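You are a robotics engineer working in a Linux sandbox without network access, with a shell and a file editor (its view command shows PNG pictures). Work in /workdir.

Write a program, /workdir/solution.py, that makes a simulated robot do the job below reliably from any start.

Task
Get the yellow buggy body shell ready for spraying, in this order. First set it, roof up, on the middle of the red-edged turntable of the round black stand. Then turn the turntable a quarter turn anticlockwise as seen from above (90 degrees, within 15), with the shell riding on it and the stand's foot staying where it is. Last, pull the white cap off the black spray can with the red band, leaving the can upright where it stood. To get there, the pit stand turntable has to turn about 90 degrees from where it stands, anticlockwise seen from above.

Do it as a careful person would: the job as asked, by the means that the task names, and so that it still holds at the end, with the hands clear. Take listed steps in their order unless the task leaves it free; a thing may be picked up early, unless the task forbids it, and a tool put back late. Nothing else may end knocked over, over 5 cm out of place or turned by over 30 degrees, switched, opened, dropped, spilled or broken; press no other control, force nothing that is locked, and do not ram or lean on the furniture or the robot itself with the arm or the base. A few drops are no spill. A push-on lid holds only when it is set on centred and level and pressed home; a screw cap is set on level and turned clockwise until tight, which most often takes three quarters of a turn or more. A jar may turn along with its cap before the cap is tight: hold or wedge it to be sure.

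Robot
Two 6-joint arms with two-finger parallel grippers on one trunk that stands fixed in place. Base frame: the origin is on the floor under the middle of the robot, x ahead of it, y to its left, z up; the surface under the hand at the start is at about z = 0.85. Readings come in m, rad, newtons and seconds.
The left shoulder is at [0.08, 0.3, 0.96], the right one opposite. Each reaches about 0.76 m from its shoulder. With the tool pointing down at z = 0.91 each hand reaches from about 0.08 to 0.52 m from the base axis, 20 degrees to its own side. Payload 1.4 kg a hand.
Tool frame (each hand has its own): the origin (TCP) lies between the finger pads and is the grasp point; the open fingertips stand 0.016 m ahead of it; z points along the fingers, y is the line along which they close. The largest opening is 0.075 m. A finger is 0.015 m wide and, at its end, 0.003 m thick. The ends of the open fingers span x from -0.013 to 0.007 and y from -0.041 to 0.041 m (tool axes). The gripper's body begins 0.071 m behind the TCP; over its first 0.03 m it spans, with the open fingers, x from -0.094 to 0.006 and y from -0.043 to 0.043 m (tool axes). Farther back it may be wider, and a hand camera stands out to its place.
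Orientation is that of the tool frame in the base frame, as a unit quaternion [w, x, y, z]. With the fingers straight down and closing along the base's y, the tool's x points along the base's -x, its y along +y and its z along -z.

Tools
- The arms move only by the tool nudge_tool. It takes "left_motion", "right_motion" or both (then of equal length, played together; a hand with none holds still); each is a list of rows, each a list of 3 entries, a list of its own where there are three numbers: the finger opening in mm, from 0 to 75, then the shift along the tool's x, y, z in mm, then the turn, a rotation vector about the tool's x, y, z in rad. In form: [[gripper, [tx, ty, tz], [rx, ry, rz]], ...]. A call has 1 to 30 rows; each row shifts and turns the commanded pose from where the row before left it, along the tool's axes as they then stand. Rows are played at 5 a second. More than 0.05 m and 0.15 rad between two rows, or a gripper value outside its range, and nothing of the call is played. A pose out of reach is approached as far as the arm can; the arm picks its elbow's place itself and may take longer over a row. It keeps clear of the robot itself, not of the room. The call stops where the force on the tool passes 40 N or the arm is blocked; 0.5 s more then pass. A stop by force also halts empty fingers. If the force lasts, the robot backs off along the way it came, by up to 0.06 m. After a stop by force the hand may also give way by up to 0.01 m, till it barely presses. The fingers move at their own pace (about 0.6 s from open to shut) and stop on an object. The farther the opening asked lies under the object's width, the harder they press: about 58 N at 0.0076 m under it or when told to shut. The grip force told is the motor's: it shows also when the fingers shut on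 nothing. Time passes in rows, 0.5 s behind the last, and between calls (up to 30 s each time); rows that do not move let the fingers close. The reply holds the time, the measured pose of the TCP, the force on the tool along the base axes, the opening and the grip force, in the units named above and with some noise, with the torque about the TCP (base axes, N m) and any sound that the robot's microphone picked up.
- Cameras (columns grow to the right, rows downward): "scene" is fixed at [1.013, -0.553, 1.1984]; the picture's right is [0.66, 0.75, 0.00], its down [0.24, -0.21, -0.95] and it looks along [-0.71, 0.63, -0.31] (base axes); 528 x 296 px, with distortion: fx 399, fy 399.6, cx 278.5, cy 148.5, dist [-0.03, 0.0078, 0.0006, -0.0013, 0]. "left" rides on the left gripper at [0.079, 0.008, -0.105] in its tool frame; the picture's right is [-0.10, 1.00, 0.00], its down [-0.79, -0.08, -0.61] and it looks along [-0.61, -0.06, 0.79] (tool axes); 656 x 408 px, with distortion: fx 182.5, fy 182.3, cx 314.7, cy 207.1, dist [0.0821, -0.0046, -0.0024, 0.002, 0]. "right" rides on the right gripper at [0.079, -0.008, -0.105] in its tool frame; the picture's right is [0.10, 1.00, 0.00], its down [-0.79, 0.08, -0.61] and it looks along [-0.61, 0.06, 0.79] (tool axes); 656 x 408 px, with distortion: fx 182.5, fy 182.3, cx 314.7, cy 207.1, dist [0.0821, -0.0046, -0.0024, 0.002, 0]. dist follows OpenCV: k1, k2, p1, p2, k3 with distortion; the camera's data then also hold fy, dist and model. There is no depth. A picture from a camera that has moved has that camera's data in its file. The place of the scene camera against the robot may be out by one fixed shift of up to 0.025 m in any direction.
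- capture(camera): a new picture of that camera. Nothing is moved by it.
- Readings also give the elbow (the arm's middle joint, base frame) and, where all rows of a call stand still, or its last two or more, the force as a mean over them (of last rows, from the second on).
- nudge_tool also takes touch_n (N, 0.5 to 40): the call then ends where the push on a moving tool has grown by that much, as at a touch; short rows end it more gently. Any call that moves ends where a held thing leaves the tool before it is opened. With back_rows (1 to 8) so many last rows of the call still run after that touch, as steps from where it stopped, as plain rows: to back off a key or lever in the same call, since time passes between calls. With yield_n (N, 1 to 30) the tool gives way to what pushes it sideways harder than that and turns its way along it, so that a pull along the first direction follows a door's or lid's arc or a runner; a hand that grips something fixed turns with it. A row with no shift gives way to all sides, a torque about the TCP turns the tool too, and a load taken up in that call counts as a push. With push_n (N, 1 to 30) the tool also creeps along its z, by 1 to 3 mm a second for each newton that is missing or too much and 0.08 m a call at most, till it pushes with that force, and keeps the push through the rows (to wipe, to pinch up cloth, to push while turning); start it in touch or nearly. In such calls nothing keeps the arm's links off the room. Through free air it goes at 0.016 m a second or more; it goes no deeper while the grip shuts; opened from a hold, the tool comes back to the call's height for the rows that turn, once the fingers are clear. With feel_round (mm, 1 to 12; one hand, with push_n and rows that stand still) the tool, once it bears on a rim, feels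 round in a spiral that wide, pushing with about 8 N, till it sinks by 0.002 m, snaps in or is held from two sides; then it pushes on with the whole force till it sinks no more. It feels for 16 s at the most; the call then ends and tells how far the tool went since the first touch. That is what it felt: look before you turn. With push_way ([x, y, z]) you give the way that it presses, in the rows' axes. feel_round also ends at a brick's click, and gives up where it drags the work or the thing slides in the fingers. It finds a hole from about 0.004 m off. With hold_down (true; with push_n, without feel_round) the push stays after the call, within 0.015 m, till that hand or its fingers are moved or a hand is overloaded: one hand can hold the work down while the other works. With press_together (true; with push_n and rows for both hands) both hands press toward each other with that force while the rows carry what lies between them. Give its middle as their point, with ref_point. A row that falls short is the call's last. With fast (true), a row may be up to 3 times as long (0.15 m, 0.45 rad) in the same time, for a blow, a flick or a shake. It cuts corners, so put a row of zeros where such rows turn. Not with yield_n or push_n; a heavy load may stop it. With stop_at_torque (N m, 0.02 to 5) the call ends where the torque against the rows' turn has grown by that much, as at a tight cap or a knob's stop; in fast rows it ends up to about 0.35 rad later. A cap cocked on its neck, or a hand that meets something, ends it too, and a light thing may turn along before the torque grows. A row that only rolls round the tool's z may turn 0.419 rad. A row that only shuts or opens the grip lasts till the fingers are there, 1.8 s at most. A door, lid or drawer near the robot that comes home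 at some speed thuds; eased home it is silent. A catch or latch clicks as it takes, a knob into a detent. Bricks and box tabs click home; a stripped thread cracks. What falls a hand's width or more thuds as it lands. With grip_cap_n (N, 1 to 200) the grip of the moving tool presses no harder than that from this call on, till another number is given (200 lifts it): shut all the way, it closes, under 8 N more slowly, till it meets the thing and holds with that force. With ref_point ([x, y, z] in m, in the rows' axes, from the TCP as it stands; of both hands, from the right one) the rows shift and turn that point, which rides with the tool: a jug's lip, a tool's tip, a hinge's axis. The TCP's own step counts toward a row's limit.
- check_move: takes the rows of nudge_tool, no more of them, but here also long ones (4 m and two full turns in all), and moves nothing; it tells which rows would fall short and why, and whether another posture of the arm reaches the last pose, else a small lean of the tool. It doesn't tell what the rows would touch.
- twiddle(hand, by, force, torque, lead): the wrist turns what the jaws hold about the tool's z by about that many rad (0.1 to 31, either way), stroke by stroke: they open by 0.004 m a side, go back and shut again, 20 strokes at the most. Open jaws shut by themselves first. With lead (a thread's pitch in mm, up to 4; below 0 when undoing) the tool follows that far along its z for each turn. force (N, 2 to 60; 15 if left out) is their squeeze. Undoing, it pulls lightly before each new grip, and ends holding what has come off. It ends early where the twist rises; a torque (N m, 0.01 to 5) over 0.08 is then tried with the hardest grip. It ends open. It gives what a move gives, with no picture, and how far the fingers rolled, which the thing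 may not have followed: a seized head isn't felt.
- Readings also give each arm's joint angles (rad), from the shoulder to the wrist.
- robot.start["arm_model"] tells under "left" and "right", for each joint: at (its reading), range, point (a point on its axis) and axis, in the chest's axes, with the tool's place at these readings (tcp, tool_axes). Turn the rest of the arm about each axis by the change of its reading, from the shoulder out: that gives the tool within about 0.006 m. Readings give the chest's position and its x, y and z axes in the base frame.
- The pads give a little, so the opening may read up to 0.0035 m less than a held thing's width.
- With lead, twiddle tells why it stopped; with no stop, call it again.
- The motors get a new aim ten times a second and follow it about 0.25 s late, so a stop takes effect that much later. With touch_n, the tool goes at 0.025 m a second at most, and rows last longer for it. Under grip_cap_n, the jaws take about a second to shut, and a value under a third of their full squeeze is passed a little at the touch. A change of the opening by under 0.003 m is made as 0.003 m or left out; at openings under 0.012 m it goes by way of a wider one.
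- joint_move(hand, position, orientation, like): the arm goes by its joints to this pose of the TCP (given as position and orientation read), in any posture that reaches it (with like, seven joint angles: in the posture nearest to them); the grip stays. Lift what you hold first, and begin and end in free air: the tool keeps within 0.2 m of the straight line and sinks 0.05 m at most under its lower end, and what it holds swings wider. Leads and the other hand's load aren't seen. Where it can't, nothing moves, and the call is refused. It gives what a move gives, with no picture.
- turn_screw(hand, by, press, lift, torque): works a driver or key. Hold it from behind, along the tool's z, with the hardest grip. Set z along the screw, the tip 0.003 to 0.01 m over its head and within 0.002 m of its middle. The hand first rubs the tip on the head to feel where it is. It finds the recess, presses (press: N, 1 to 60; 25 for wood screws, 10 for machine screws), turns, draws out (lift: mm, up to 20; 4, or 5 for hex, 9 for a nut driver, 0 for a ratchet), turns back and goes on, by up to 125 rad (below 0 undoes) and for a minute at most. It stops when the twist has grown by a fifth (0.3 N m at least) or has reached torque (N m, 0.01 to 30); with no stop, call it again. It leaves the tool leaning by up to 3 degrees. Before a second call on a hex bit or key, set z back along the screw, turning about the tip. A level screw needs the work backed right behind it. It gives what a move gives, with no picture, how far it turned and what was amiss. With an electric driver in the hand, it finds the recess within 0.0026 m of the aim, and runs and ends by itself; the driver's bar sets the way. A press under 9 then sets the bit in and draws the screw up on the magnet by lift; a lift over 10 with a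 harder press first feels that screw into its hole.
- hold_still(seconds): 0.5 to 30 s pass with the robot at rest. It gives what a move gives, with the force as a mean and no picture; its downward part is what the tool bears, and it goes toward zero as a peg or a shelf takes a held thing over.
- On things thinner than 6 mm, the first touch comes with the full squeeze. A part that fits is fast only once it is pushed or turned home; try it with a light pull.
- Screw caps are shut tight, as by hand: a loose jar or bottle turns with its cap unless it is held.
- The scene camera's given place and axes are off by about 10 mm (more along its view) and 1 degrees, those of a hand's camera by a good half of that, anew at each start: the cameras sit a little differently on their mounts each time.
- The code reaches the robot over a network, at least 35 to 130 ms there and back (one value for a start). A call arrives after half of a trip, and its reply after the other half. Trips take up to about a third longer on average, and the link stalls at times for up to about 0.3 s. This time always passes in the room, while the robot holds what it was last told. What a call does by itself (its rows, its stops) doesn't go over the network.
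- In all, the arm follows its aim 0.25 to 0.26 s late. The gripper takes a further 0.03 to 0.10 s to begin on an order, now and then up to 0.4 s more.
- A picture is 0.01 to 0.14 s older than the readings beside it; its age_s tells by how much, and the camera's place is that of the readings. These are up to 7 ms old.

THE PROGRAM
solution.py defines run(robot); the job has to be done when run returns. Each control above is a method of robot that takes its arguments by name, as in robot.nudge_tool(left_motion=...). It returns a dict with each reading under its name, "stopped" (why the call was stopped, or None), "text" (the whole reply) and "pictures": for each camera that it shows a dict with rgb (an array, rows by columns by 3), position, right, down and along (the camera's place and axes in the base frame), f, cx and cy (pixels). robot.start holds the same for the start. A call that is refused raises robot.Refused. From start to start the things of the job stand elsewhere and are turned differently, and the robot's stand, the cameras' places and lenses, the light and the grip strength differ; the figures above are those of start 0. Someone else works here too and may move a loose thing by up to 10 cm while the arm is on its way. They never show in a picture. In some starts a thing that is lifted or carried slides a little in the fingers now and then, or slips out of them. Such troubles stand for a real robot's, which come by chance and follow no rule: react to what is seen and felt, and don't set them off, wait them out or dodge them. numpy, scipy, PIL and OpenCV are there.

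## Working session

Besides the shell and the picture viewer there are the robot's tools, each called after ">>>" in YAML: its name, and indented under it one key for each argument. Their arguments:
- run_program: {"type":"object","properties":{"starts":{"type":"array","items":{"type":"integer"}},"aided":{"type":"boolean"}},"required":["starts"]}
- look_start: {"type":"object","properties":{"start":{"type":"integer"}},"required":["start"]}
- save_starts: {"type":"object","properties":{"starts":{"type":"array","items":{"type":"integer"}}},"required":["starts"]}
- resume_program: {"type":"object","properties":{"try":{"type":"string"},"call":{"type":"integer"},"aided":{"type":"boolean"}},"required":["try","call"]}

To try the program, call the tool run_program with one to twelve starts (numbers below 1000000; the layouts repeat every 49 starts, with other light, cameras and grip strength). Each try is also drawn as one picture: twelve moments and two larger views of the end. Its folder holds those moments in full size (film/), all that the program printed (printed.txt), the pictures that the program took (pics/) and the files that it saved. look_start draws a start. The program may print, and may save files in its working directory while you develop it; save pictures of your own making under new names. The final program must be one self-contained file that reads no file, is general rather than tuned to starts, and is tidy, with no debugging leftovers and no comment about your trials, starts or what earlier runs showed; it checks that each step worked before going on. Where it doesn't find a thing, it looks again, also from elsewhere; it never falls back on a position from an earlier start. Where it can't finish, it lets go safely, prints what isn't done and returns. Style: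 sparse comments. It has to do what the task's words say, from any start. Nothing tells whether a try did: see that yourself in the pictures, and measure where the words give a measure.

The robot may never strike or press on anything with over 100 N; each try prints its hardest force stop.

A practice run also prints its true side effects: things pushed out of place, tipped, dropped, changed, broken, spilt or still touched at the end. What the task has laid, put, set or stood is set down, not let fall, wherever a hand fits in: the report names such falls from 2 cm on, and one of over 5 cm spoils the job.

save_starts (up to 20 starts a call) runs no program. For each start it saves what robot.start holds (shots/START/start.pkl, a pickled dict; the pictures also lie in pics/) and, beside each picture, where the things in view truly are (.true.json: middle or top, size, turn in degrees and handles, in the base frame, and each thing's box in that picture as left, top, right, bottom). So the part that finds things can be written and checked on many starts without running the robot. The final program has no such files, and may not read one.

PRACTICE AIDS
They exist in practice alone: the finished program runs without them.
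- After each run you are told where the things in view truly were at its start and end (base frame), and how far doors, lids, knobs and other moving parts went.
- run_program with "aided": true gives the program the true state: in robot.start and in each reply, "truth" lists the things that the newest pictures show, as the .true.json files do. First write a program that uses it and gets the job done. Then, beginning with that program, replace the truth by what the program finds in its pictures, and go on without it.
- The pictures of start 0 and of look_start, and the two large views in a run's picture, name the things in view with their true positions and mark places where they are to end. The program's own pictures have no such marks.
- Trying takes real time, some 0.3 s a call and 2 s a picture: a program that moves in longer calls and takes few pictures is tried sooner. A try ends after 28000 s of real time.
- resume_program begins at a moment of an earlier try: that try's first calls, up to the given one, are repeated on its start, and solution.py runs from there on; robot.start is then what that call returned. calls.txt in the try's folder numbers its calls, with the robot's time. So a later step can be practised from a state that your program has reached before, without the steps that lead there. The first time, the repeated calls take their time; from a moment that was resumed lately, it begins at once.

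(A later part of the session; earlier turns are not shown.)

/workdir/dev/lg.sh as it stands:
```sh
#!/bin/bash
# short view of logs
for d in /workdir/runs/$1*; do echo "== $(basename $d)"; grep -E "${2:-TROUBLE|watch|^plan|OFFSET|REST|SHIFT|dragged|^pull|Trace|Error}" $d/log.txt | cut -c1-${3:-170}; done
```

>>> run_program:
  starts: [2097,2105,2057,2064,2065,2071,2075,2083,2091,2094,2103,2067]

```text
start 2097: the program ran to its end; ended at 237 s after 137 calls; force stops 0; side effects: none; picture: runs/076_start2097/film.png
truly, at the start (base frame, m): buggy body shell middle [0.411, -0.358, 0.872], turned -158.0 degrees; pit stand top top [0.52, -0.05, 0.902], turned -90.0 degrees; pit stand turntable middle [0.52, -0.05, 0.897], turned to -0.0 degrees (shut 0.0, open 360.0); red spray paint can middle [0.379, 0.168, 0.939], turned -100.0 degrees; lid middle [0.379, 0.168, 1.023], turned -100.0 degrees; kitchen scale tare button middle [0.654, 0.185, 0.869], slid to -0.0 (shut 0.0, open 0.002); kitchen scale middle [0.74, 0.24, 0.859], turned -90.0 degrees; pliers middle [0.638, 0.008, 0.858], turned -84.0 degrees; pit stand middle [0.52, -0.05, 0.871], turned -90.0 degrees; front suspension arm middle [0.686, -0.386, 0.875], turned to -0.1 degrees (shut -2.0, open 11.0); ribbed front wheel middle [0.688, -0.352, 0.877], turned -3.0 degrees
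truly, at the end (base frame, m): buggy body shell middle [0.53, -0.056, 0.924], turned 48.0 degrees; pit stand top top [0.52, -0.05, 0.902], turned -2.0 degrees; pit stand turntable middle [0.52, -0.05, 0.897], turned to 88.2 degrees (shut 0.0, open 360.0); red spray paint can middle [0.379, 0.168, 0.939], turned -100.0 degrees; lid middle [0.442, -0.172, 0.876], turned -157.0 degrees; ribbed front wheel middle [0.688, -0.352, 0.877], turned -3.0 degrees; front suspension arm middle [0.686, -0.386, 0.875], turned to -0.1 degrees (shut -2.0, open 11.0); pit stand middle [0.52, -0.05, 0.871], turned -90.0 degrees; kitchen scale tare button middle [0.654, 0.185, 0.869], slid to -0.0 (shut 0.0, open 0.002); front suspension arm middle [0.688, -0.463, 0.875], turned to -0.1 degrees (shut -2.0, open 11.0)
truly, parts that move: pit stand turntable turns from 0 (shut) to 360 (open) degrees: -0 at the start, -0.1 to 88.2 on the way, 88.2 at the end; kitchen scale tare button slides from 0 (shut) to 2 (open) mm: -0 at the start, -0 to -0 on the way, -0 at the end; front suspension arm turns from -2 (shut) to 11 (open) degrees: -0.1 at the start, -0.1 to -0.1 on the way, -0.1 at the end; servo tester switch slides from 0 (shut) to 8 (open) mm: 0 at the start, 0 to 0 on the way, 0 at the end; servo tester knob turns from -70 (shut) to 70 (open) degrees: -0 at the start, -0 to -0 on the way, -0 at the end; tie rod slides from -7 (shut) to 7 (open) mm: -0 at the start, -0 to -0 on the way, -0 at the end; front suspension arm turns from -2 (shut) to 11 (open) degrees: -0.1 at the start, -0.1 to -0.1 on the way, -0.1 at the end; front suspension arm turns from -2 (shut) to 11 (open) degrees: -0.1 at the start, -0.1 to -0.1 on the way, -0.1 at the end

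start 2105: the program ran to its end; ended at 280 s after 165 calls; force stops 0; side effects: none; picture: runs/076_start2105/film.png
truly, at the start (base frame, m): buggy body shell middle [0.524, -0.35, 0.872], turned 165.0 degrees; pit stand top top [0.57, -0.1, 0.902], turned -90.0 degrees; pit stand turntable middle [0.57, -0.1, 0.897], turned to -0.0 degrees (shut 0.0, open 360.0); red spray paint can middle [0.516, 0.113, 0.939], turned -50.0 degrees; lid middle [0.516, 0.113, 1.023], turned -50.0 degrees; kitchen scale tare button middle [0.704, 0.135, 0.869], slid to -0.0 (shut 0.0, open 0.002); kitchen scale middle [0.79, 0.19, 0.859], turned -90.0 degrees; ribbed front wheel middle [0.74, -0.55, 0.877], turned 0.0 degrees; front suspension arm middle [0.738, -0.513, 0.875], turned to -0.1 degrees (shut -2.0, open 11.0); pit stand middle [0.57, -0.1, 0.871], turned -90.0 degrees; pliers middle [0.688, -0.042, 0.858], turned -84.0 degrees
truly, at the end (base frame, m): buggy body shell middle [0.566, -0.096, 0.924], turned -130.0 degrees; pit stand top top [0.57, -0.1, 0.902], turned 1.0 degrees; pit stand turntable middle [0.57, -0.1, 0.897], turned to 91.4 degrees (shut 0.0, open 360.0); red spray paint can middle [0.517, 0.112, 0.939], turned -50.0 degrees; lid middle [0.483, -0.227, 0.876], turned -104.0 degrees; pit stand middle [0.57, -0.1, 0.871], turned -90.0 degrees
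truly, parts that move: pit stand turntable turns from 0 (shut) to 360 (open) degrees: -0 at the start, -0.1 to 91.4 on the way, 91.4 at the end; kitchen scale tare button slides from 0 (shut) to 2 (open) mm: -0 at the start, -0 to -0 on the way, -0 at the end; front suspension arm turns from -2 (shut) to 11 (open) degrees: -0.1 at the start, -0.1 to -0.1 on the way, -0.1 at the end; servo tester knob turns from -70 (shut) to 70 (open) degrees: -0 at the start, -0 to -0 on the way, -0 at the end; tie rod slides from -7 (shut) to 7 (open) mm: -0 at the start, -0 to -0 on the way, -0 at the end; steering bellcrank turns from -25 (shut) to 25 (open) degrees: -0 at the start, -0 to -0 on the way, -0 at the end; servo tester switch slides from 0 (shut) to 8 (open) mm: 0 at the start, 0 to 0 on the way, 0 at the end; front suspension arm turns from -2 (shut) to 11 (open) degrees: -0.1 at the start, -0.1 to -0.1 on the way, -0.1 at the end

start 2057: the program ran to its end; ended at 316 s after 178 calls; force stops 0; side effects: none; picture: runs/076_start2057/film.png
truly, at the start (base frame, m): buggy body shell middle [0.596, -0.289, 0.872], turned 175.0 degrees; pit stand top top [0.57, -0.05, 0.902], turned -90.0 degrees; pit stand turntable middle [0.57, -0.05, 0.897], turned to -0.0 degrees (shut 0.0, open 360.0); red spray paint can middle [0.502, 0.197, 0.939], turned -58.0 degrees; lid middle [0.502, 0.197, 1.023], turned -58.0 degrees; pit stand middle [0.57, -0.05, 0.871], turned -90.0 degrees; kitchen scale tare button middle [0.704, 0.185, 0.869], slid to -0.0 (shut 0.0, open 0.002); ribbed front wheel middle [0.738, -0.352, 0.877], turned -3.0 degrees; front suspension arm middle [0.736, -0.386, 0.875], turned to -0.1 degrees (shut -2.0, open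 11.0); tie rod middle [0.752, -0.381, 0.877], slid to -0.0 (shut -0.007, open 0.007); front suspension arm middle [0.738, -0.463, 0.875], turned to -0.1 degrees (shut -2.0, open 11.0); steering bellcrank middle [0.764, -0.414, 0.872], turned to -0.0 degrees (shut -25.0, open 25.0); steering bellcrank middle [0.765, -0.434, 0.872], turned to -0.0 degrees (shut -25.0, open 25.0); steering knuckle middle [0.74, -0.49, 0.877], turned to -0.0 degrees (shut -25.0, open 25.0); tie rod middle [0.755, -0.468, 0.877], slid to -0.0 (shut -0.007, open 0.007); ribbed front wheel middle [0.74, -0.5, 0.877], turned 0.0 degrees
truly, at the end (base frame, m): buggy body shell middle [0.565, -0.046, 0.924], turned -129.0 degrees; pit stand top top [0.57, -0.05, 0.902], turned 1.0 degrees; pit stand turntable middle [0.57, -0.05, 0.897], turned to 91.2 degrees (shut 0.0, open 360.0); red spray paint can middle [0.503, 0.197, 0.939], turned -58.0 degrees; lid middle [0.483, -0.177, 0.876], turned -121.0 degrees
truly, parts that move: pit stand turntable turns from 0 (shut) to 360 (open) degrees: -0 at the start, -0 to 91.2 on the way, 91.2 at the end; kitchen scale tare button slides from 0 (shut) to 2 (open) mm: -0 at the start, -0 to -0 on the way, -0 at the end; front suspension arm turns from -2 (shut) to 11 (open) degrees: -0.1 at the start, -0.1 to -0.1 on the way, -0.1 at the end; tie rod slides from -7 (shut) to 7 (open) mm: -0 at the start, -0 to -0 on the way, -0 at the end; front suspension arm turns from -2 (shut) to 11 (open) degrees: -0.1 at the start, -0.1 to -0.1 on the way, -0.1 at the end; steering bellcrank turns from -25 (shut) to 25 (open) degrees: -0 at the start, -0 to -0 on the way, -0 at the end; steering bellcrank turns from -25 (shut) to 25 (open) degrees: -0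 at the start, -0 to -0 on the way, -0 at the end; steering knuckle turns from -25 (shut) to 25 (open) degrees: -0 at the start, -0 to -0 on the way, -0 at the end
TROUBLE a move was stopped: stopped in row 12 (right hand): the held thing left the tool; the commanded pose is now the measured one

start 2064: the program ran to its end; ended at 233 s after 133 calls; force stops 0; side effects: none; picture: runs/076_start2064/film.png
truly, at the start (base frame, m): buggy body shell middle [0.503, -0.426, 0.872], turned 125.0 degrees; pit stand top top [0.57, -0.1, 0.902], turned -90.0 degrees; pit stand turntable middle [0.57, -0.1, 0.897], turned to -0.0 degrees (shut 0.0, open 360.0); red spray paint can middle [0.426, 0.104, 0.939], turned 176.0 degrees; lid middle [0.426, 0.104, 1.023], turned 176.0 degrees; kitchen scale middle [0.79, 0.19, 0.859], turned -90.0 degrees; pliers middle [0.688, -0.042, 0.858], turned -84.0 degrees; pit stand middle [0.57, -0.1, 0.871], turned -90.0 degrees
truly, at the end (base frame, m): buggy body shell middle [0.564, -0.096, 0.924], turned -131.0 degrees; pit stand top top [0.57, -0.1, 0.902], turned 2.0 degrees; pit stand turntable middle [0.57, -0.1, 0.897], turned to 91.4 degrees (shut 0.0, open 360.0); red spray paint can middle [0.426, 0.104, 0.939], turned 176.0 degrees; lid middle [0.486, -0.213, 0.876], turned 109.0 degrees; pit stand middle [0.57, -0.1, 0.871], turned -90.0 degrees
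truly, parts that move: pit stand turntable turns from 0 (shut) to 360 (open) degrees: -0 at the start, -0 to 91.4 on the way, 91.4 at the end; kitchen scale tare button slides from 0 (shut) to 2 (open) mm: -0 at the start, -0 to -0 on the way, -0 at the end; servo tester switch slides from 0 (shut) to 8 (open) mm: 0 at the start, 0 to 0 on the way, 0 at the end; servo tester knob turns from -70 (shut) to 70 (open) degrees: -0 at the start, -0 to -0 on the way, -0 at the end; front suspension arm turns from -2 (shut) to 11 (open) degrees: -0.1 at the start, -0.1 to -0.1 on the way, -0.1 at the end; front suspension arm turns from -2 (shut) to 11 (open) degrees: -0.1 at the start, -0.1 to -0.1 on the way, -0.1 at the end; front suspension arm turns from -2 (shut) to 11 (open) degrees: -0.1 at the start, -0.1 to -0.1 on the way, -0.1 at the end; steering knuckle turns from -25 (shut) to 25 (open) degrees: -0 at the start, -0 to -0 on the way, -0 at the end

start 2065: the program ran to its end; ended at 304 s after 176 calls; force stops 0; side effects: none; picture: runs/076_start2065/film.png
truly, at the start (base frame, m): buggy body shell middle [0.521, -0.271, 0.872], turned -114.0 degrees; pit stand top top [0.57, -0.05, 0.902], turned -90.0 degrees; pit stand turntable middle [0.57, -0.05, 0.897], turned to -0.0 degrees (shut 0.0, open 360.0); red spray paint can middle [0.605, 0.251, 0.939], turned -31.0 degrees; lid middle [0.605, 0.251, 1.023], turned -31.0 degrees; pit stand middle [0.57, -0.05, 0.871], turned -90.0 degrees; kitchen scale tare button middle [0.704, 0.185, 0.869], slid to -0.0 (shut 0.0, open 0.002); ribbed front wheel middle [0.738, -0.352, 0.877], turned -3.0 degrees; front suspension arm middle [0.736, -0.386, 0.875], turned to -0.1 degrees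 (shut -2.0, open 11.0); front suspension arm middle [0.738, -0.463, 0.875], turned to -0.1 degrees (shut -2.0, open 11.0); steering bellcrank middle [0.764, -0.414, 0.872], turned to -0.0 degrees (shut -25.0, open 25.0); steering bellcrank middle [0.765, -0.434, 0.872], turned to -0.0 degrees (shut -25.0, open 25.0); tie rod middle [0.755, -0.468, 0.877], slid to -0.0 (shut -0.007, open 0.007); kitchen scale middle [0.79, 0.24, 0.859], turned -90.0 degrees; pliers middle [0.688, 0.008, 0.858], turned -84.0 degrees; ribbed front wheel middle [0.74, -0.5, 0.877], turned 0.0 degrees
truly, at the end (base frame, m): buggy body shell middle [0.58, -0.059, 0.924], turned 50.0 degrees; pit stand top top [0.57, -0.05, 0.902], turned 1.0 degrees; pit stand turntable middle [0.57, -0.05, 0.897], turned to 90.6 degrees (shut 0.0, open 360.0); red spray paint can middle [0.602, 0.247, 0.939], turned -33.0 degrees; lid middle [0.46, 0.062, 0.876], turned -80.0 degrees
truly, parts that move: pit stand turntable turns from 0 (shut) to 360 (open) degrees: -0 at the start, -0.1 to 90.6 on the way, 90.6 at the end; kitchen scale tare button slides from 0 (shut) to 2 (open) mm: -0 at the start, -0 to -0 on the way, -0 at the end; front suspension arm turns from -2 (shut) to 11 (open) degrees: -0.1 at the start, -0.1 to -0.1 on the way, -0.1 at the end; front suspension arm turns from -2 (shut) to 11 (open) degrees: -0.1 at the start, -0.1 to -0.1 on the way, -0.1 at the end; steering bellcrank turns from -25 (shut) to 25 (open) degrees: -0 at the start, -0 to -0 on the way, -0 at the end; steering bellcrank turns from -25 (shut) to 25 (open) degrees: -0 at the start, -0 to -0 on the way, -0 at the end; tie rod slides from -7 (shut) to 7 (open) mm: -0 at the start, -0 to -0 on the way,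 -0 at the end; servo tester switch slides from 0 (shut) to 8 (open) mm: 0 at the start, 0 to 0 on the way, 0 at the end

start 2071: the program ran to its end; ended at 287 s after 184 calls; force stops 0; side effects: none; picture: runs/076_start2071/film.png
truly, at the start (base frame, m): buggy body shell middle [0.432, -0.236, 0.872], turned 99.0 degrees; pit stand top top [0.52, -0.05, 0.902], turned -90.0 degrees; pit stand turntable middle [0.52, -0.05, 0.897], turned to -0.0 degrees (shut 0.0, open 360.0); red spray paint can middle [0.545, 0.263, 0.939], turned -142.0 degrees; lid middle [0.545, 0.263, 1.023], turned -142.0 degrees; pit stand middle [0.52, -0.05, 0.871], turned -90.0 degrees; kitchen scale tare button middle [0.654, 0.185, 0.869], slid to -0.0 (shut 0.0, open 0.002); ribbed front wheel middle [0.688, -0.352, 0.877], turned -3.0 degrees; front suspension arm middle [0.686, -0.386, 0.875], turned to -0.1 degrees (shut -2.0, open 11.0); front suspension arm middle [0.688, -0.463, 0.875], turned to -0.1 degrees (shut -2.0, open 11.0); steering knuckle middle [0.69, -0.49, 0.877], turned to -0.0 degrees (shut -25.0, open 25.0); tie rod middle [0.705, -0.468, 0.877], slid to -0.0 (shut -0.007, open 0.007); ribbed front wheel middle [0.69, -0.5, 0.877], turned 0.0 degrees; pliers middle [0.638, 0.008, 0.858], turned -84.0 degrees; servo tester switch middle [0.722, -0.161, 0.868], slid to 0.0 (shut 0.0, open 0.008); kitchen scale middle [0.74, 0.24, 0.859], turned -90.0 degrees
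truly, at the end (base frame, m): buggy body shell middle [0.511, -0.044, 0.924], turned -128.0 degrees; pit stand top top [0.52, -0.05, 0.902], turned -2.0 degrees; pit stand turntable middle [0.52, -0.05, 0.897], turned to 88.3 degrees (shut 0.0, open 360.0); red spray paint can middle [0.546, 0.261, 0.939], turned -143.0 degrees; lid middle [0.421, 0.124, 0.876], turned -146.0 degrees; ribbed front wheel middle [0.688, -0.352, 0.877], turned -3.0 degrees; front suspension arm middle [0.686, -0.386, 0.875], turned to -0.1 degrees (shut -2.0, open 11.0); pit stand middle [0.52, -0.05, 0.871], turned -90.0 degrees; kitchen scale tare button middle [0.654, 0.185, 0.869], slid to -0.0 (shut 0.0, open 0.002)
truly, parts that move: pit stand turntable turns from 0 (shut) to 360 (open) degrees: -0 at the start, -3.3 to 88.3 on the way, 88.3 at the end; kitchen scale tare button slides from 0 (shut) to 2 (open) mm: -0 at the start, -0 to -0 on the way, -0 at the end; front suspension arm turns from -2 (shut) to 11 (open) degrees: -0.1 at the start, -0.1 to -0.1 on the way, -0.1 at the end; front suspension arm turns from -2 (shut) to 11 (open) degrees: -0.1 at the start, -0.1 to -0.1 on the way, -0.1 at the end; steering knuckle turns from -25 (shut) to 25 (open) degrees: -0 at the start, -0 to -0 on the way, -0 at the end; tie rod slides from -7 (shut) to 7 (open) mm: -0 at the start, -0 to -0 on the way, -0 at the end; servo tester switch slides from 0 (shut) to 8 (open) mm: 0 at the start, 0 to 0 on the way, 0 at the end; front suspension arm turns from -2 (shut) to 11 (open) degrees: -0.1 at the start, -0.1 to -0.1 on the way, -0.1 at the end

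start 2075: the program ran to its end; ended at 544 s after 269 calls; force stops 0; side effects: none; picture: runs/076_start2075/film.png
truly, at the start (base frame, m): buggy body shell middle [0.57, -0.301, 0.872], turned 118.0 degrees; pit stand top top [0.57, -0.05, 0.902], turned -90.0 degrees; pit stand turntable middle [0.57, -0.05, 0.897], turned to -0.0 degrees (shut 0.0, open 360.0); red spray paint can middle [0.506, 0.076, 0.939], turned 45.0 degrees; lid middle [0.506, 0.076, 1.023], turned 45.0 degrees; pit stand middle [0.57, -0.05, 0.871], turned -90.0 degrees; kitchen scale tare button middle [0.704, 0.185, 0.869], slid to -0.0 (shut 0.0, open 0.002); ribbed front wheel middle [0.738, -0.352, 0.877], turned -3.0 degrees; front suspension arm middle [0.736, -0.386, 0.875], turned to -0.1 degrees (shut -2.0, open 11.0); tie rod middle [0.752, -0.381, 0.877], slid to -0.0 (shut -0.007, open 0.007); steering knuckle middle [0.74, -0.49, 0.877], turned to -0.0 degrees (shut -25.0, open 25.0); ribbed front wheel middle [0.74, -0.5, 0.877], turned 0.0 degrees; servo tester switch middle [0.772, -0.161, 0.868], slid to 0.0 (shut 0.0, open 0.008); kitchen scale middle [0.79, 0.24, 0.859], turned -90.0 degrees; pliers middle [0.688, 0.008, 0.858], turned -84.0 degrees; servo tester knob middle [0.789, -0.165, 0.872], turned to -0.0 degrees (shut -70.0, open 70.0)
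truly, at the end (base frame, m): buggy body shell middle [0.565, -0.043, 0.924], turned -126.0 degrees; pit stand top top [0.57, -0.05, 0.902], turned 6.0 degrees; pit stand turntable middle [0.57, -0.05, 0.897], turned to 95.4 degrees (shut 0.0, open 360.0); red spray paint can middle [0.505, 0.076, 0.939], turned 45.0 degrees; lid middle [0.5, -0.175, 0.876], turned 2.0 degrees
truly, parts that move: pit stand turntable turns from 0 (shut) to 360 (open) degrees: -0 at the start, -2.6 to 95.4 on the way, 95.4 at the end; kitchen scale tare button slides from 0 (shut) to 2 (open) mm: -0 at the start, -0 to -0 on the way, -0 at the end; front suspension arm turns from -2 (shut) to 11 (open) degrees: -0.1 at the start, -0.1 to -0.1 on the way, -0.1 at the end; tie rod slides from -7 (shut) to 7 (open) mm: -0 at the start, -0 to -0 on the way, -0 at the end; steering knuckle turns from -25 (shut) to 25 (open) degrees: -0 at the start, -0 to -0 on the way, -0 at the end; servo tester switch slides from 0 (shut) to 8 (open) mm: 0 at the start, 0 to 0 on the way, 0 at the end; servo tester knob turns from -70 (shut) to 70 (open) degrees: -0 at the start, -0 to -0 on the way, -0 at the end; front suspension arm turns from -2 (shut) to 11 (open) degrees: -0.1 at the start, -0.1 to -0.1 on the way, -0.1 at the end
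TROUBLE a move was stopped: stopped in row 6 (right hand): the held thing left the tool; the commanded pose is now the measured one
TROUBLE a move was stopped: stopped in row 8 (right hand): the held thing left the tool; the commanded pose is now the measured one
TROUBLE a move was stopped: stopped in row 5 (right hand): the held thing left the tool; the commanded pose is now the measured one
TROUBLE the shell is no longer where it was seen

start 2083: the program ran to its end; ended at 304 s after 176 calls; force stops 0; side effects: none; picture: runs/076_start2083/film.png
truly, at the start (base frame, m): buggy body shell middle [0.562, -0.216, 0.872], turned 104.0 degrees; pit stand top top [0.57, -0.05, 0.902], turned -90.0 degrees; pit stand turntable middle [0.57, -0.05, 0.897], turned to -0.0 degrees (shut 0.0, open 360.0); red spray paint can middle [0.618, 0.242, 0.939], turned -124.0 degrees; lid middle [0.618, 0.242, 1.023], turned -124.0 degrees; pit stand middle [0.57, -0.05, 0.871], turned -90.0 degrees; kitchen scale tare button middle [0.704, 0.185, 0.869], slid to -0.0 (shut 0.0, open 0.002); ribbed front wheel middle [0.738, -0.352, 0.877], turned -3.0 degrees; front suspension arm middle [0.736, -0.386, 0.875], turned to -0.1 degrees (shut -2.0, open 11.0); front suspension arm middle [0.738, -0.463, 0.875], turned to -0.1 degrees (shut -2.0, open 11.0); ribbed front wheel middle [0.74, -0.5, 0.877], turned 0.0 degrees; kitchen scale middle [0.79, 0.24, 0.859], turned -90.0 degrees; servo tester switch middle [0.772, -0.161, 0.868], slid to 0.0 (shut 0.0, open 0.008); pliers middle [0.688, 0.008, 0.858], turned -84.0 degrees; servo tester knob middle [0.789, -0.165, 0.872], turned to -0.0 degrees (shut -70.0, open 70.0); servo tester middle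 [0.79, -0.165, 0.86], turned -90.0 degrees
truly, at the end (base frame, m): buggy body shell middle [0.565, -0.048, 0.924], turned -132.0 degrees; pit stand top top [0.57, -0.05, 0.902], turned -1.0 degrees; pit stand turntable middle [0.57, -0.05, 0.897], turned to 88.6 degrees (shut 0.0, open 360.0); red spray paint can middle [0.616, 0.238, 0.939], turned -125.0 degrees; lid middle [0.495, -0.176, 0.876], turned 177.0 degrees
truly, parts that move: pit stand turntable turns from 0 (shut) to 360 (open) degrees: -0 at the start, -0 to 88.6 on the way, 88.6 at the end; kitchen scale tare button slides from 0 (shut) to 2 (open) mm: -0 at the start, -0 to -0 on the way, -0 at the end; front suspension arm turns from -2 (shut) to 11 (open) degrees: -0.1 at the start, -0.1 to -0.1 on the way, -0.1 at the end; front suspension arm turns from -2 (shut) to 11 (open) degrees: -0.1 at the start, -0.1 to -0.1 on the way, -0.1 at the end; servo tester switch slides from 0 (shut) to 8 (open) mm: 0 at the start, 0 to 0 on the way, 0 at the end; servo tester knob turns from -70 (shut) to 70 (open) degrees: -0 at the start, -0 to -0 on the way, -0 at the end; front suspension arm turns from -2 (shut) to 11 (open) degrees: -0.1 at the start, -0.1 to -0.1 on the way, -0.1 at the end; battery strap turns from 0 (shut) to 115 (open) degrees: -0 at the start, -0 to -0 on the way, -0 at the end

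start 2091: the program ran to its end; ended at 401 s after 228 calls; force stops 0; side effects: none; picture: runs/076_start2091/film.png
truly, at the start (base frame, m): buggy body shell middle [0.541, -0.284, 0.872], turned -18.0 degrees; pit stand top top [0.62, -0.05, 0.902], turned -90.0 degrees; pit stand turntable middle [0.62, -0.05, 0.897], turned to -0.0 degrees (shut 0.0, open 360.0); red spray paint can middle [0.602, 0.267, 0.939], turned 100.0 degrees; lid middle [0.602, 0.267, 1.023], turned 100.0 degrees; kitchen scale tare button middle [0.754, 0.185, 0.869], slid to -0.0 (shut 0.0, open 0.002); pit stand middle [0.62, -0.05, 0.871], turned -90.0 degrees; pliers middle [0.738, 0.008, 0.858], turned -84.0 degrees; kitchen scale middle [0.84, 0.24, 0.859], turned -90.0 degrees
truly, at the end (base frame, m): buggy body shell middle [0.627, -0.055, 0.924], turned 57.0 degrees; pit stand top top [0.62, -0.05, 0.902], turned 4.0 degrees; pit stand turntable middle [0.62, -0.05, 0.897], turned to 93.8 degrees (shut 0.0, open 360.0); red spray paint can middle [0.594, 0.26, 0.939], turned 96.0 degrees; lid middle [0.512, -0.128, 0.876], turned 36.0 degrees
truly, parts that move: pit stand turntable turns from 0 (shut) to 360 (open) degrees: -0 at the start, -2.5 to 93.8 on the way, 93.8 at the end; kitchen scale tare button slides from 0 (shut) to 2 (open) mm: -0 at the start, -0 to -0 on the way, -0 at the end; servo tester switch slides from 0 (shut) to 8 (open) mm: 0 at the start, 0 to 0 on the way, 0 at the end; servo tester knob turns from -70 (shut) to 70 (open) degrees: -0 at the start, -0 to -0 on the way, -0 at the end; front suspension arm turns from -2 (shut) to 11 (open) degrees: -0.1 at the start, -0.1 to -0.1 on the way, -0.1 at the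 end; front suspension arm turns from -2 (shut) to 11 (open) degrees: -0.1 at the start, -0.1 to -0.1 on the way, -0.1 at the end; steering bellcrank turns from -25 (shut) to 25 (open) degrees: -0 at the start, -0 to -0 on the way, -0 at the end; front suspension arm turns from -2 (shut) to 11 (open) degrees: -0.1 at the start, -0.1 to -0.1 on the way, -0.1 at the end
TROUBLE a move was stopped: stopped in row 6 (right hand): the held thing left the tool; the commanded pose is now the measured one
TROUBLE a move was stopped: stopped in row 5 (right hand): the held thing left the tool; the commanded pose is now the measured one

start 2094: the program ran to its end; ended at 301 s after 177 calls; force stops 0; side effects: none; picture: runs/076_start2094/film.png
truly, at the start (base frame, m): buggy body shell middle [0.479, -0.268, 0.872], turned -153.0 degrees; pit stand top top [0.57, -0.05, 0.902], turned -90.0 degrees; pit stand turntable middle [0.57, -0.05, 0.897], turned to -0.0 degrees (shut 0.0, open 360.0); red spray paint can middle [0.574, 0.246, 0.939], turned 116.0 degrees; lid middle [0.574, 0.246, 1.023], turned 116.0 degrees; pit stand middle [0.57, -0.05, 0.871], turned -90.0 degrees; kitchen scale middle [0.79, 0.24, 0.859], turned -90.0 degrees; pliers middle [0.688, 0.008, 0.858], turned -84.0 degrees; ribbed front wheel middle [0.74, -0.5, 0.877], turned 0.0 degrees; front suspension arm middle [0.738, -0.463, 0.875], turned to -0.1 degrees (shut -2.0, open 11.0); tie rod middle [0.755, -0.468, 0.877], slid to -0.0 (shut -0.007, open 0.007); front suspension arm middle [0.736, -0.386, 0.875], turned to -0.1 degrees (shut -2.0, open 11.0); steering rack middle [0.752, -0.424, 0.87], slid to -0.0 (shut -0.007, open 0.007); steering bellcrank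 middle [0.765, -0.434, 0.872], turned to -0.0 degrees (shut -25.0, open 25.0); ribbed front wheel middle [0.738, -0.352, 0.877], turned -3.0 degrees; steering bellcrank middle [0.764, -0.414, 0.872], turned to -0.0 degrees (shut -25.0, open 25.0)
truly, at the end (base frame, m): buggy body shell middle [0.575, -0.056, 0.924], turned 47.0 degrees; pit stand top top [0.57, -0.05, 0.902], turned -1.0 degrees; pit stand turntable middle [0.57, -0.05, 0.897], turned to 89.1 degrees (shut 0.0, open 360.0); red spray paint can middle [0.571, 0.244, 0.939], turned 115.0 degrees; lid middle [0.45, 0.061, 0.876], turned 39.0 degrees
truly, parts that move: pit stand turntable turns from 0 (shut) to 360 (open) degrees: -0 at the start, -0 to 89.1 on the way, 89.1 at the end; front suspension arm turns from -2 (shut) to 11 (open) degrees: -0.1 at the start, -0.1 to -0.1 on the way, -0.1 at the end; tie rod slides from -7 (shut) to 7 (open) mm: -0 at the start, -0 to -0 on the way, -0 at the end; front suspension arm turns from -2 (shut) to 11 (open) degrees: -0.1 at the start, -0.1 to -0.1 on the way, -0.1 at the end; steering rack slides from -7 (shut) to 7 (open) mm: -0 at the start, -0 to -0 on the way, -0 at the end; steering bellcrank turns from -25 (shut) to 25 (open) degrees: -0 at the start, -0 to -0 on the way, -0 at the end; steering bellcrank turns from -25 (shut) to 25 (open) degrees: -0 at the start, -0 to -0 on the way, -0 at the end; kitchen scale tare button slides from 0 (shut) to 2 (open) mm: -0 at the start, -0 to -0 on the way, -0 at the end

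start 2103: the program ran to its end; ended at 384 s after 214 calls; force stops 0; side effects: none; picture: runs/076_start2103/film.png
truly, at the start (base frame, m): buggy body shell middle [0.556, -0.329, 0.872], turned 82.0 degrees; pit stand top top [0.62, -0.05, 0.902], turned -90.0 degrees; pit stand turntable middle [0.62, -0.05, 0.897], turned to -0.0 degrees (shut 0.0, open 360.0); red spray paint can middle [0.568, 0.268, 0.939], turned 179.0 degrees; lid middle [0.568, 0.268, 1.023], turned 179.0 degrees
truly, at the end (base frame, m): buggy body shell middle [0.618, -0.046, 0.924], turned -132.0 degrees; pit stand top top [0.62, -0.05, 0.902], turned -1.0 degrees; pit stand turntable middle [0.62, -0.05, 0.897], turned to 88.5 degrees (shut 0.0, open 360.0); red spray paint can middle [0.57, 0.262, 0.939], turned 177.0 degrees; lid middle [0.535, -0.165, 0.876], turned 116.0 degrees
truly, parts that move: pit stand turntable turns from 0 (shut) to 360 (open) degrees: -0 at the start, -0 to 88.5 on the way, 88.5 at the end; servo tester switch slides from 0 (shut) to 8 (open) mm: 0 at the start, 0 to 0 on the way, 0 at the end; servo tester knob turns from -70 (shut) to 70 (open) degrees: -0 at the start, -0 to -0 on the way, -0 at the end; front suspension arm turns from -2 (shut) to 11 (open) degrees: -0.1 at the start, -0.1 to -0.1 on the way, -0.1 at the end; kitchen scale tare button slides from 0 (shut) to 2 (open) mm: -0 at the start, -0 to -0 on the way, -0 at the end; front suspension arm turns from -2 (shut) to 11 (open) degrees: -0.1 at the start, -0.1 to -0.1 on the way, -0.1 at the end; front suspension arm turns from -2 (shut) to 11 (open) degrees: -0.1 at the start, -0.1 to -0.1 on the way, -0.1 at the end; steering bellcrank turns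 from -25 (shut) to 25 (open) degrees: -0 at the start, -0 to -0 on the way, -0 at the end
TROUBLE the shell could not be set on the middle of the turntable

start 2067: the program ran to its end; ended at 238 s after 140 calls; force stops 0; side effects: none; picture: runs/076_start2067/film.png
truly, at the start (base frame, m): buggy body shell middle [0.542, -0.242, 0.872], turned -170.0 degrees; pit stand top top [0.52, -0.05, 0.902], turned -90.0 degrees; pit stand turntable middle [0.52, -0.05, 0.897], turned to -0.0 degrees (shut 0.0, open 360.0); red spray paint can middle [0.437, 0.255, 0.939], turned -29.0 degrees; lid middle [0.437, 0.255, 1.023], turned -29.0 degrees; kitchen scale tare button middle [0.654, 0.185, 0.869], slid to -0.0 (shut 0.0, open 0.002); kitchen scale middle [0.74, 0.24, 0.859], turned -90.0 degrees; pit stand middle [0.52, -0.05, 0.871], turned -90.0 degrees; ribbed front wheel middle [0.688, -0.352, 0.877], turned -3.0 degrees; pliers middle [0.638, 0.008, 0.858], turned -84.0 degrees; front suspension arm middle [0.688, -0.463, 0.875], turned to -0.1 degrees (shut -2.0, open 11.0); steering knuckle middle [0.69, -0.49, 0.877], turned to -0.0 degrees (shut -25.0, open 25.0); tie rod middle [0.705, -0.468, 0.877], slid to -0.0 (shut -0.007, open 0.007); servo tester switch middle [0.722, -0.161, 0.868], slid to 0.0 (shut 0.0, open 0.008); ribbed front wheel middle [0.69, -0.5, 0.877], turned 0.0 degrees; servo tester knob middle [0.739, -0.165, 0.872], turned to -0.0 degrees (shut -70.0, open 70.0)
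truly, at the end (base frame, m): buggy body shell middle [0.527, -0.056, 0.924], turned 50.0 degrees; pit stand top top [0.52, -0.05, 0.902], turned 0.0 degrees; pit stand turntable middle [0.52, -0.05, 0.897], turned to 89.9 degrees (shut 0.0, open 360.0); red spray paint can middle [0.438, 0.255, 0.939], turned -28.0 degrees; lid middle [0.429, 0.109, 0.876], turned -89.0 degrees; ribbed front wheel middle [0.688, -0.352, 0.877], turned -3.0 degrees; front suspension arm middle [0.686, -0.386, 0.875], turned to -0.1 degrees (shut -2.0, open 11.0); pit stand middle [0.52, -0.05, 0.871], turned -90.0 degrees; kitchen scale tare button middle [0.654, 0.185, 0.869], slid to -0.0 (shut 0.0, open 0.002); front suspension arm middle [0.688, -0.463, 0.875], turned to -0.1 degrees (shut -2.0, open 11.0)
truly, parts that move: pit stand turntable turns from 0 (shut) to 360 (open) degrees: -0 at the start, -0.3 to 89.9 on the way, 89.9 at the end; kitchen scale tare button slides from 0 (shut) to 2 (open) mm: -0 at the start, -0 to -0 on the way, -0 at the end; front suspension arm turns from -2 (shut) to 11 (open) degrees: -0.1 at the start, -0.1 to -0.1 on the way, -0.1 at the end; steering knuckle turns from -25 (shut) to 25 (open) degrees: -0 at the start, -0 to -0 on the way, -0 at the end; tie rod slides from -7 (shut) to 7 (open) mm: -0 at the start, -0 to -0 on the way, -0 at the end; servo tester switch slides from 0 (shut) to 8 (open) mm: 0 at the start, 0 to 0 on the way, 0 at the end; servo tester knob turns from -70 (shut) to 70 (open) degrees: -0 at the start, -0 to -0 on the way, -0 at the end; battery strap turns from 0 (shut) to 115 (open) degrees: -0 at the start, -0 to -0 on the way, -0 at the end
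```

```bash
cd /workdir; cat mk.sh; wc -l dev/{kin,cam,weave,edges,hand,body,things,arm,bench,plan,dbg,job}.py; grep -l leant runs/076*/log.txt runs/076*/calls.txt 2>/dev/null; dev/lg.sh 076 'TROUBLE' 200
```

```text
#!/bin/bash
cd /workdir
{ printf 'import re\nfrom copy import copy\nfrom functools import cached_property, partial\nfrom itertools import product, takewhile\nimport cv2\nfrom scipy.spatial.distance import cdist\nfrom scipy.ndimage import binary_fill_holes, gaussian_filter1d\nfrom scipy.spatial import cKDTree\n'; for f in kin cam weave edges hand body things arm bench plan dbg "$@"; do cat dev/$f.py; printf '\n\n'; done; } > solution.py
python3 -m py_compile solution.py
   129 dev/kin.py
    56 dev/cam.py
    68 dev/weave.py
    40 dev/edges.py
    60 dev/hand.py
    35 dev/body.py
   478 dev/things.py
   189 dev/arm.py
   110 dev/bench.py
   364 dev/plan.py
    66 dev/dbg.py
   751 dev/job.py
  2346 total
== 076_start2057
TROUBLE a move was stopped: stopped in row 12 (right hand): the held thing left the tool; the commanded pose is now the measured one
== 076_start2064
== 076_start2065
== 076_start2067
== 076_start2071
== 076_start2075
TROUBLE a move was stopped: stopped in row 6 (right hand): the held thing left the tool; the commanded pose is now the measured one
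TROUBLE a move was stopped: stopped in row 8 (right hand): the held thing left the tool; the commanded pose is now the measured one
TROUBLE a move was stopped: stopped in row 5 (right hand): the held thing left the tool; the commanded pose is now the measured one
TROUBLE the shell is no longer where it was seen
== 076_start2083
== 076_start2091
TROUBLE a move was stopped: stopped in row 6 (right hand): the held thing left the tool; the commanded pose is now the measured one
TROUBLE a move was stopped: stopped in row 5 (right hand): the held thing left the tool; the commanded pose is now the measured one
== 076_start2094
== 076_start2097
== 076_start2103
TROUBLE the shell could not be set on the middle of the turntable
== 076_start2105
```

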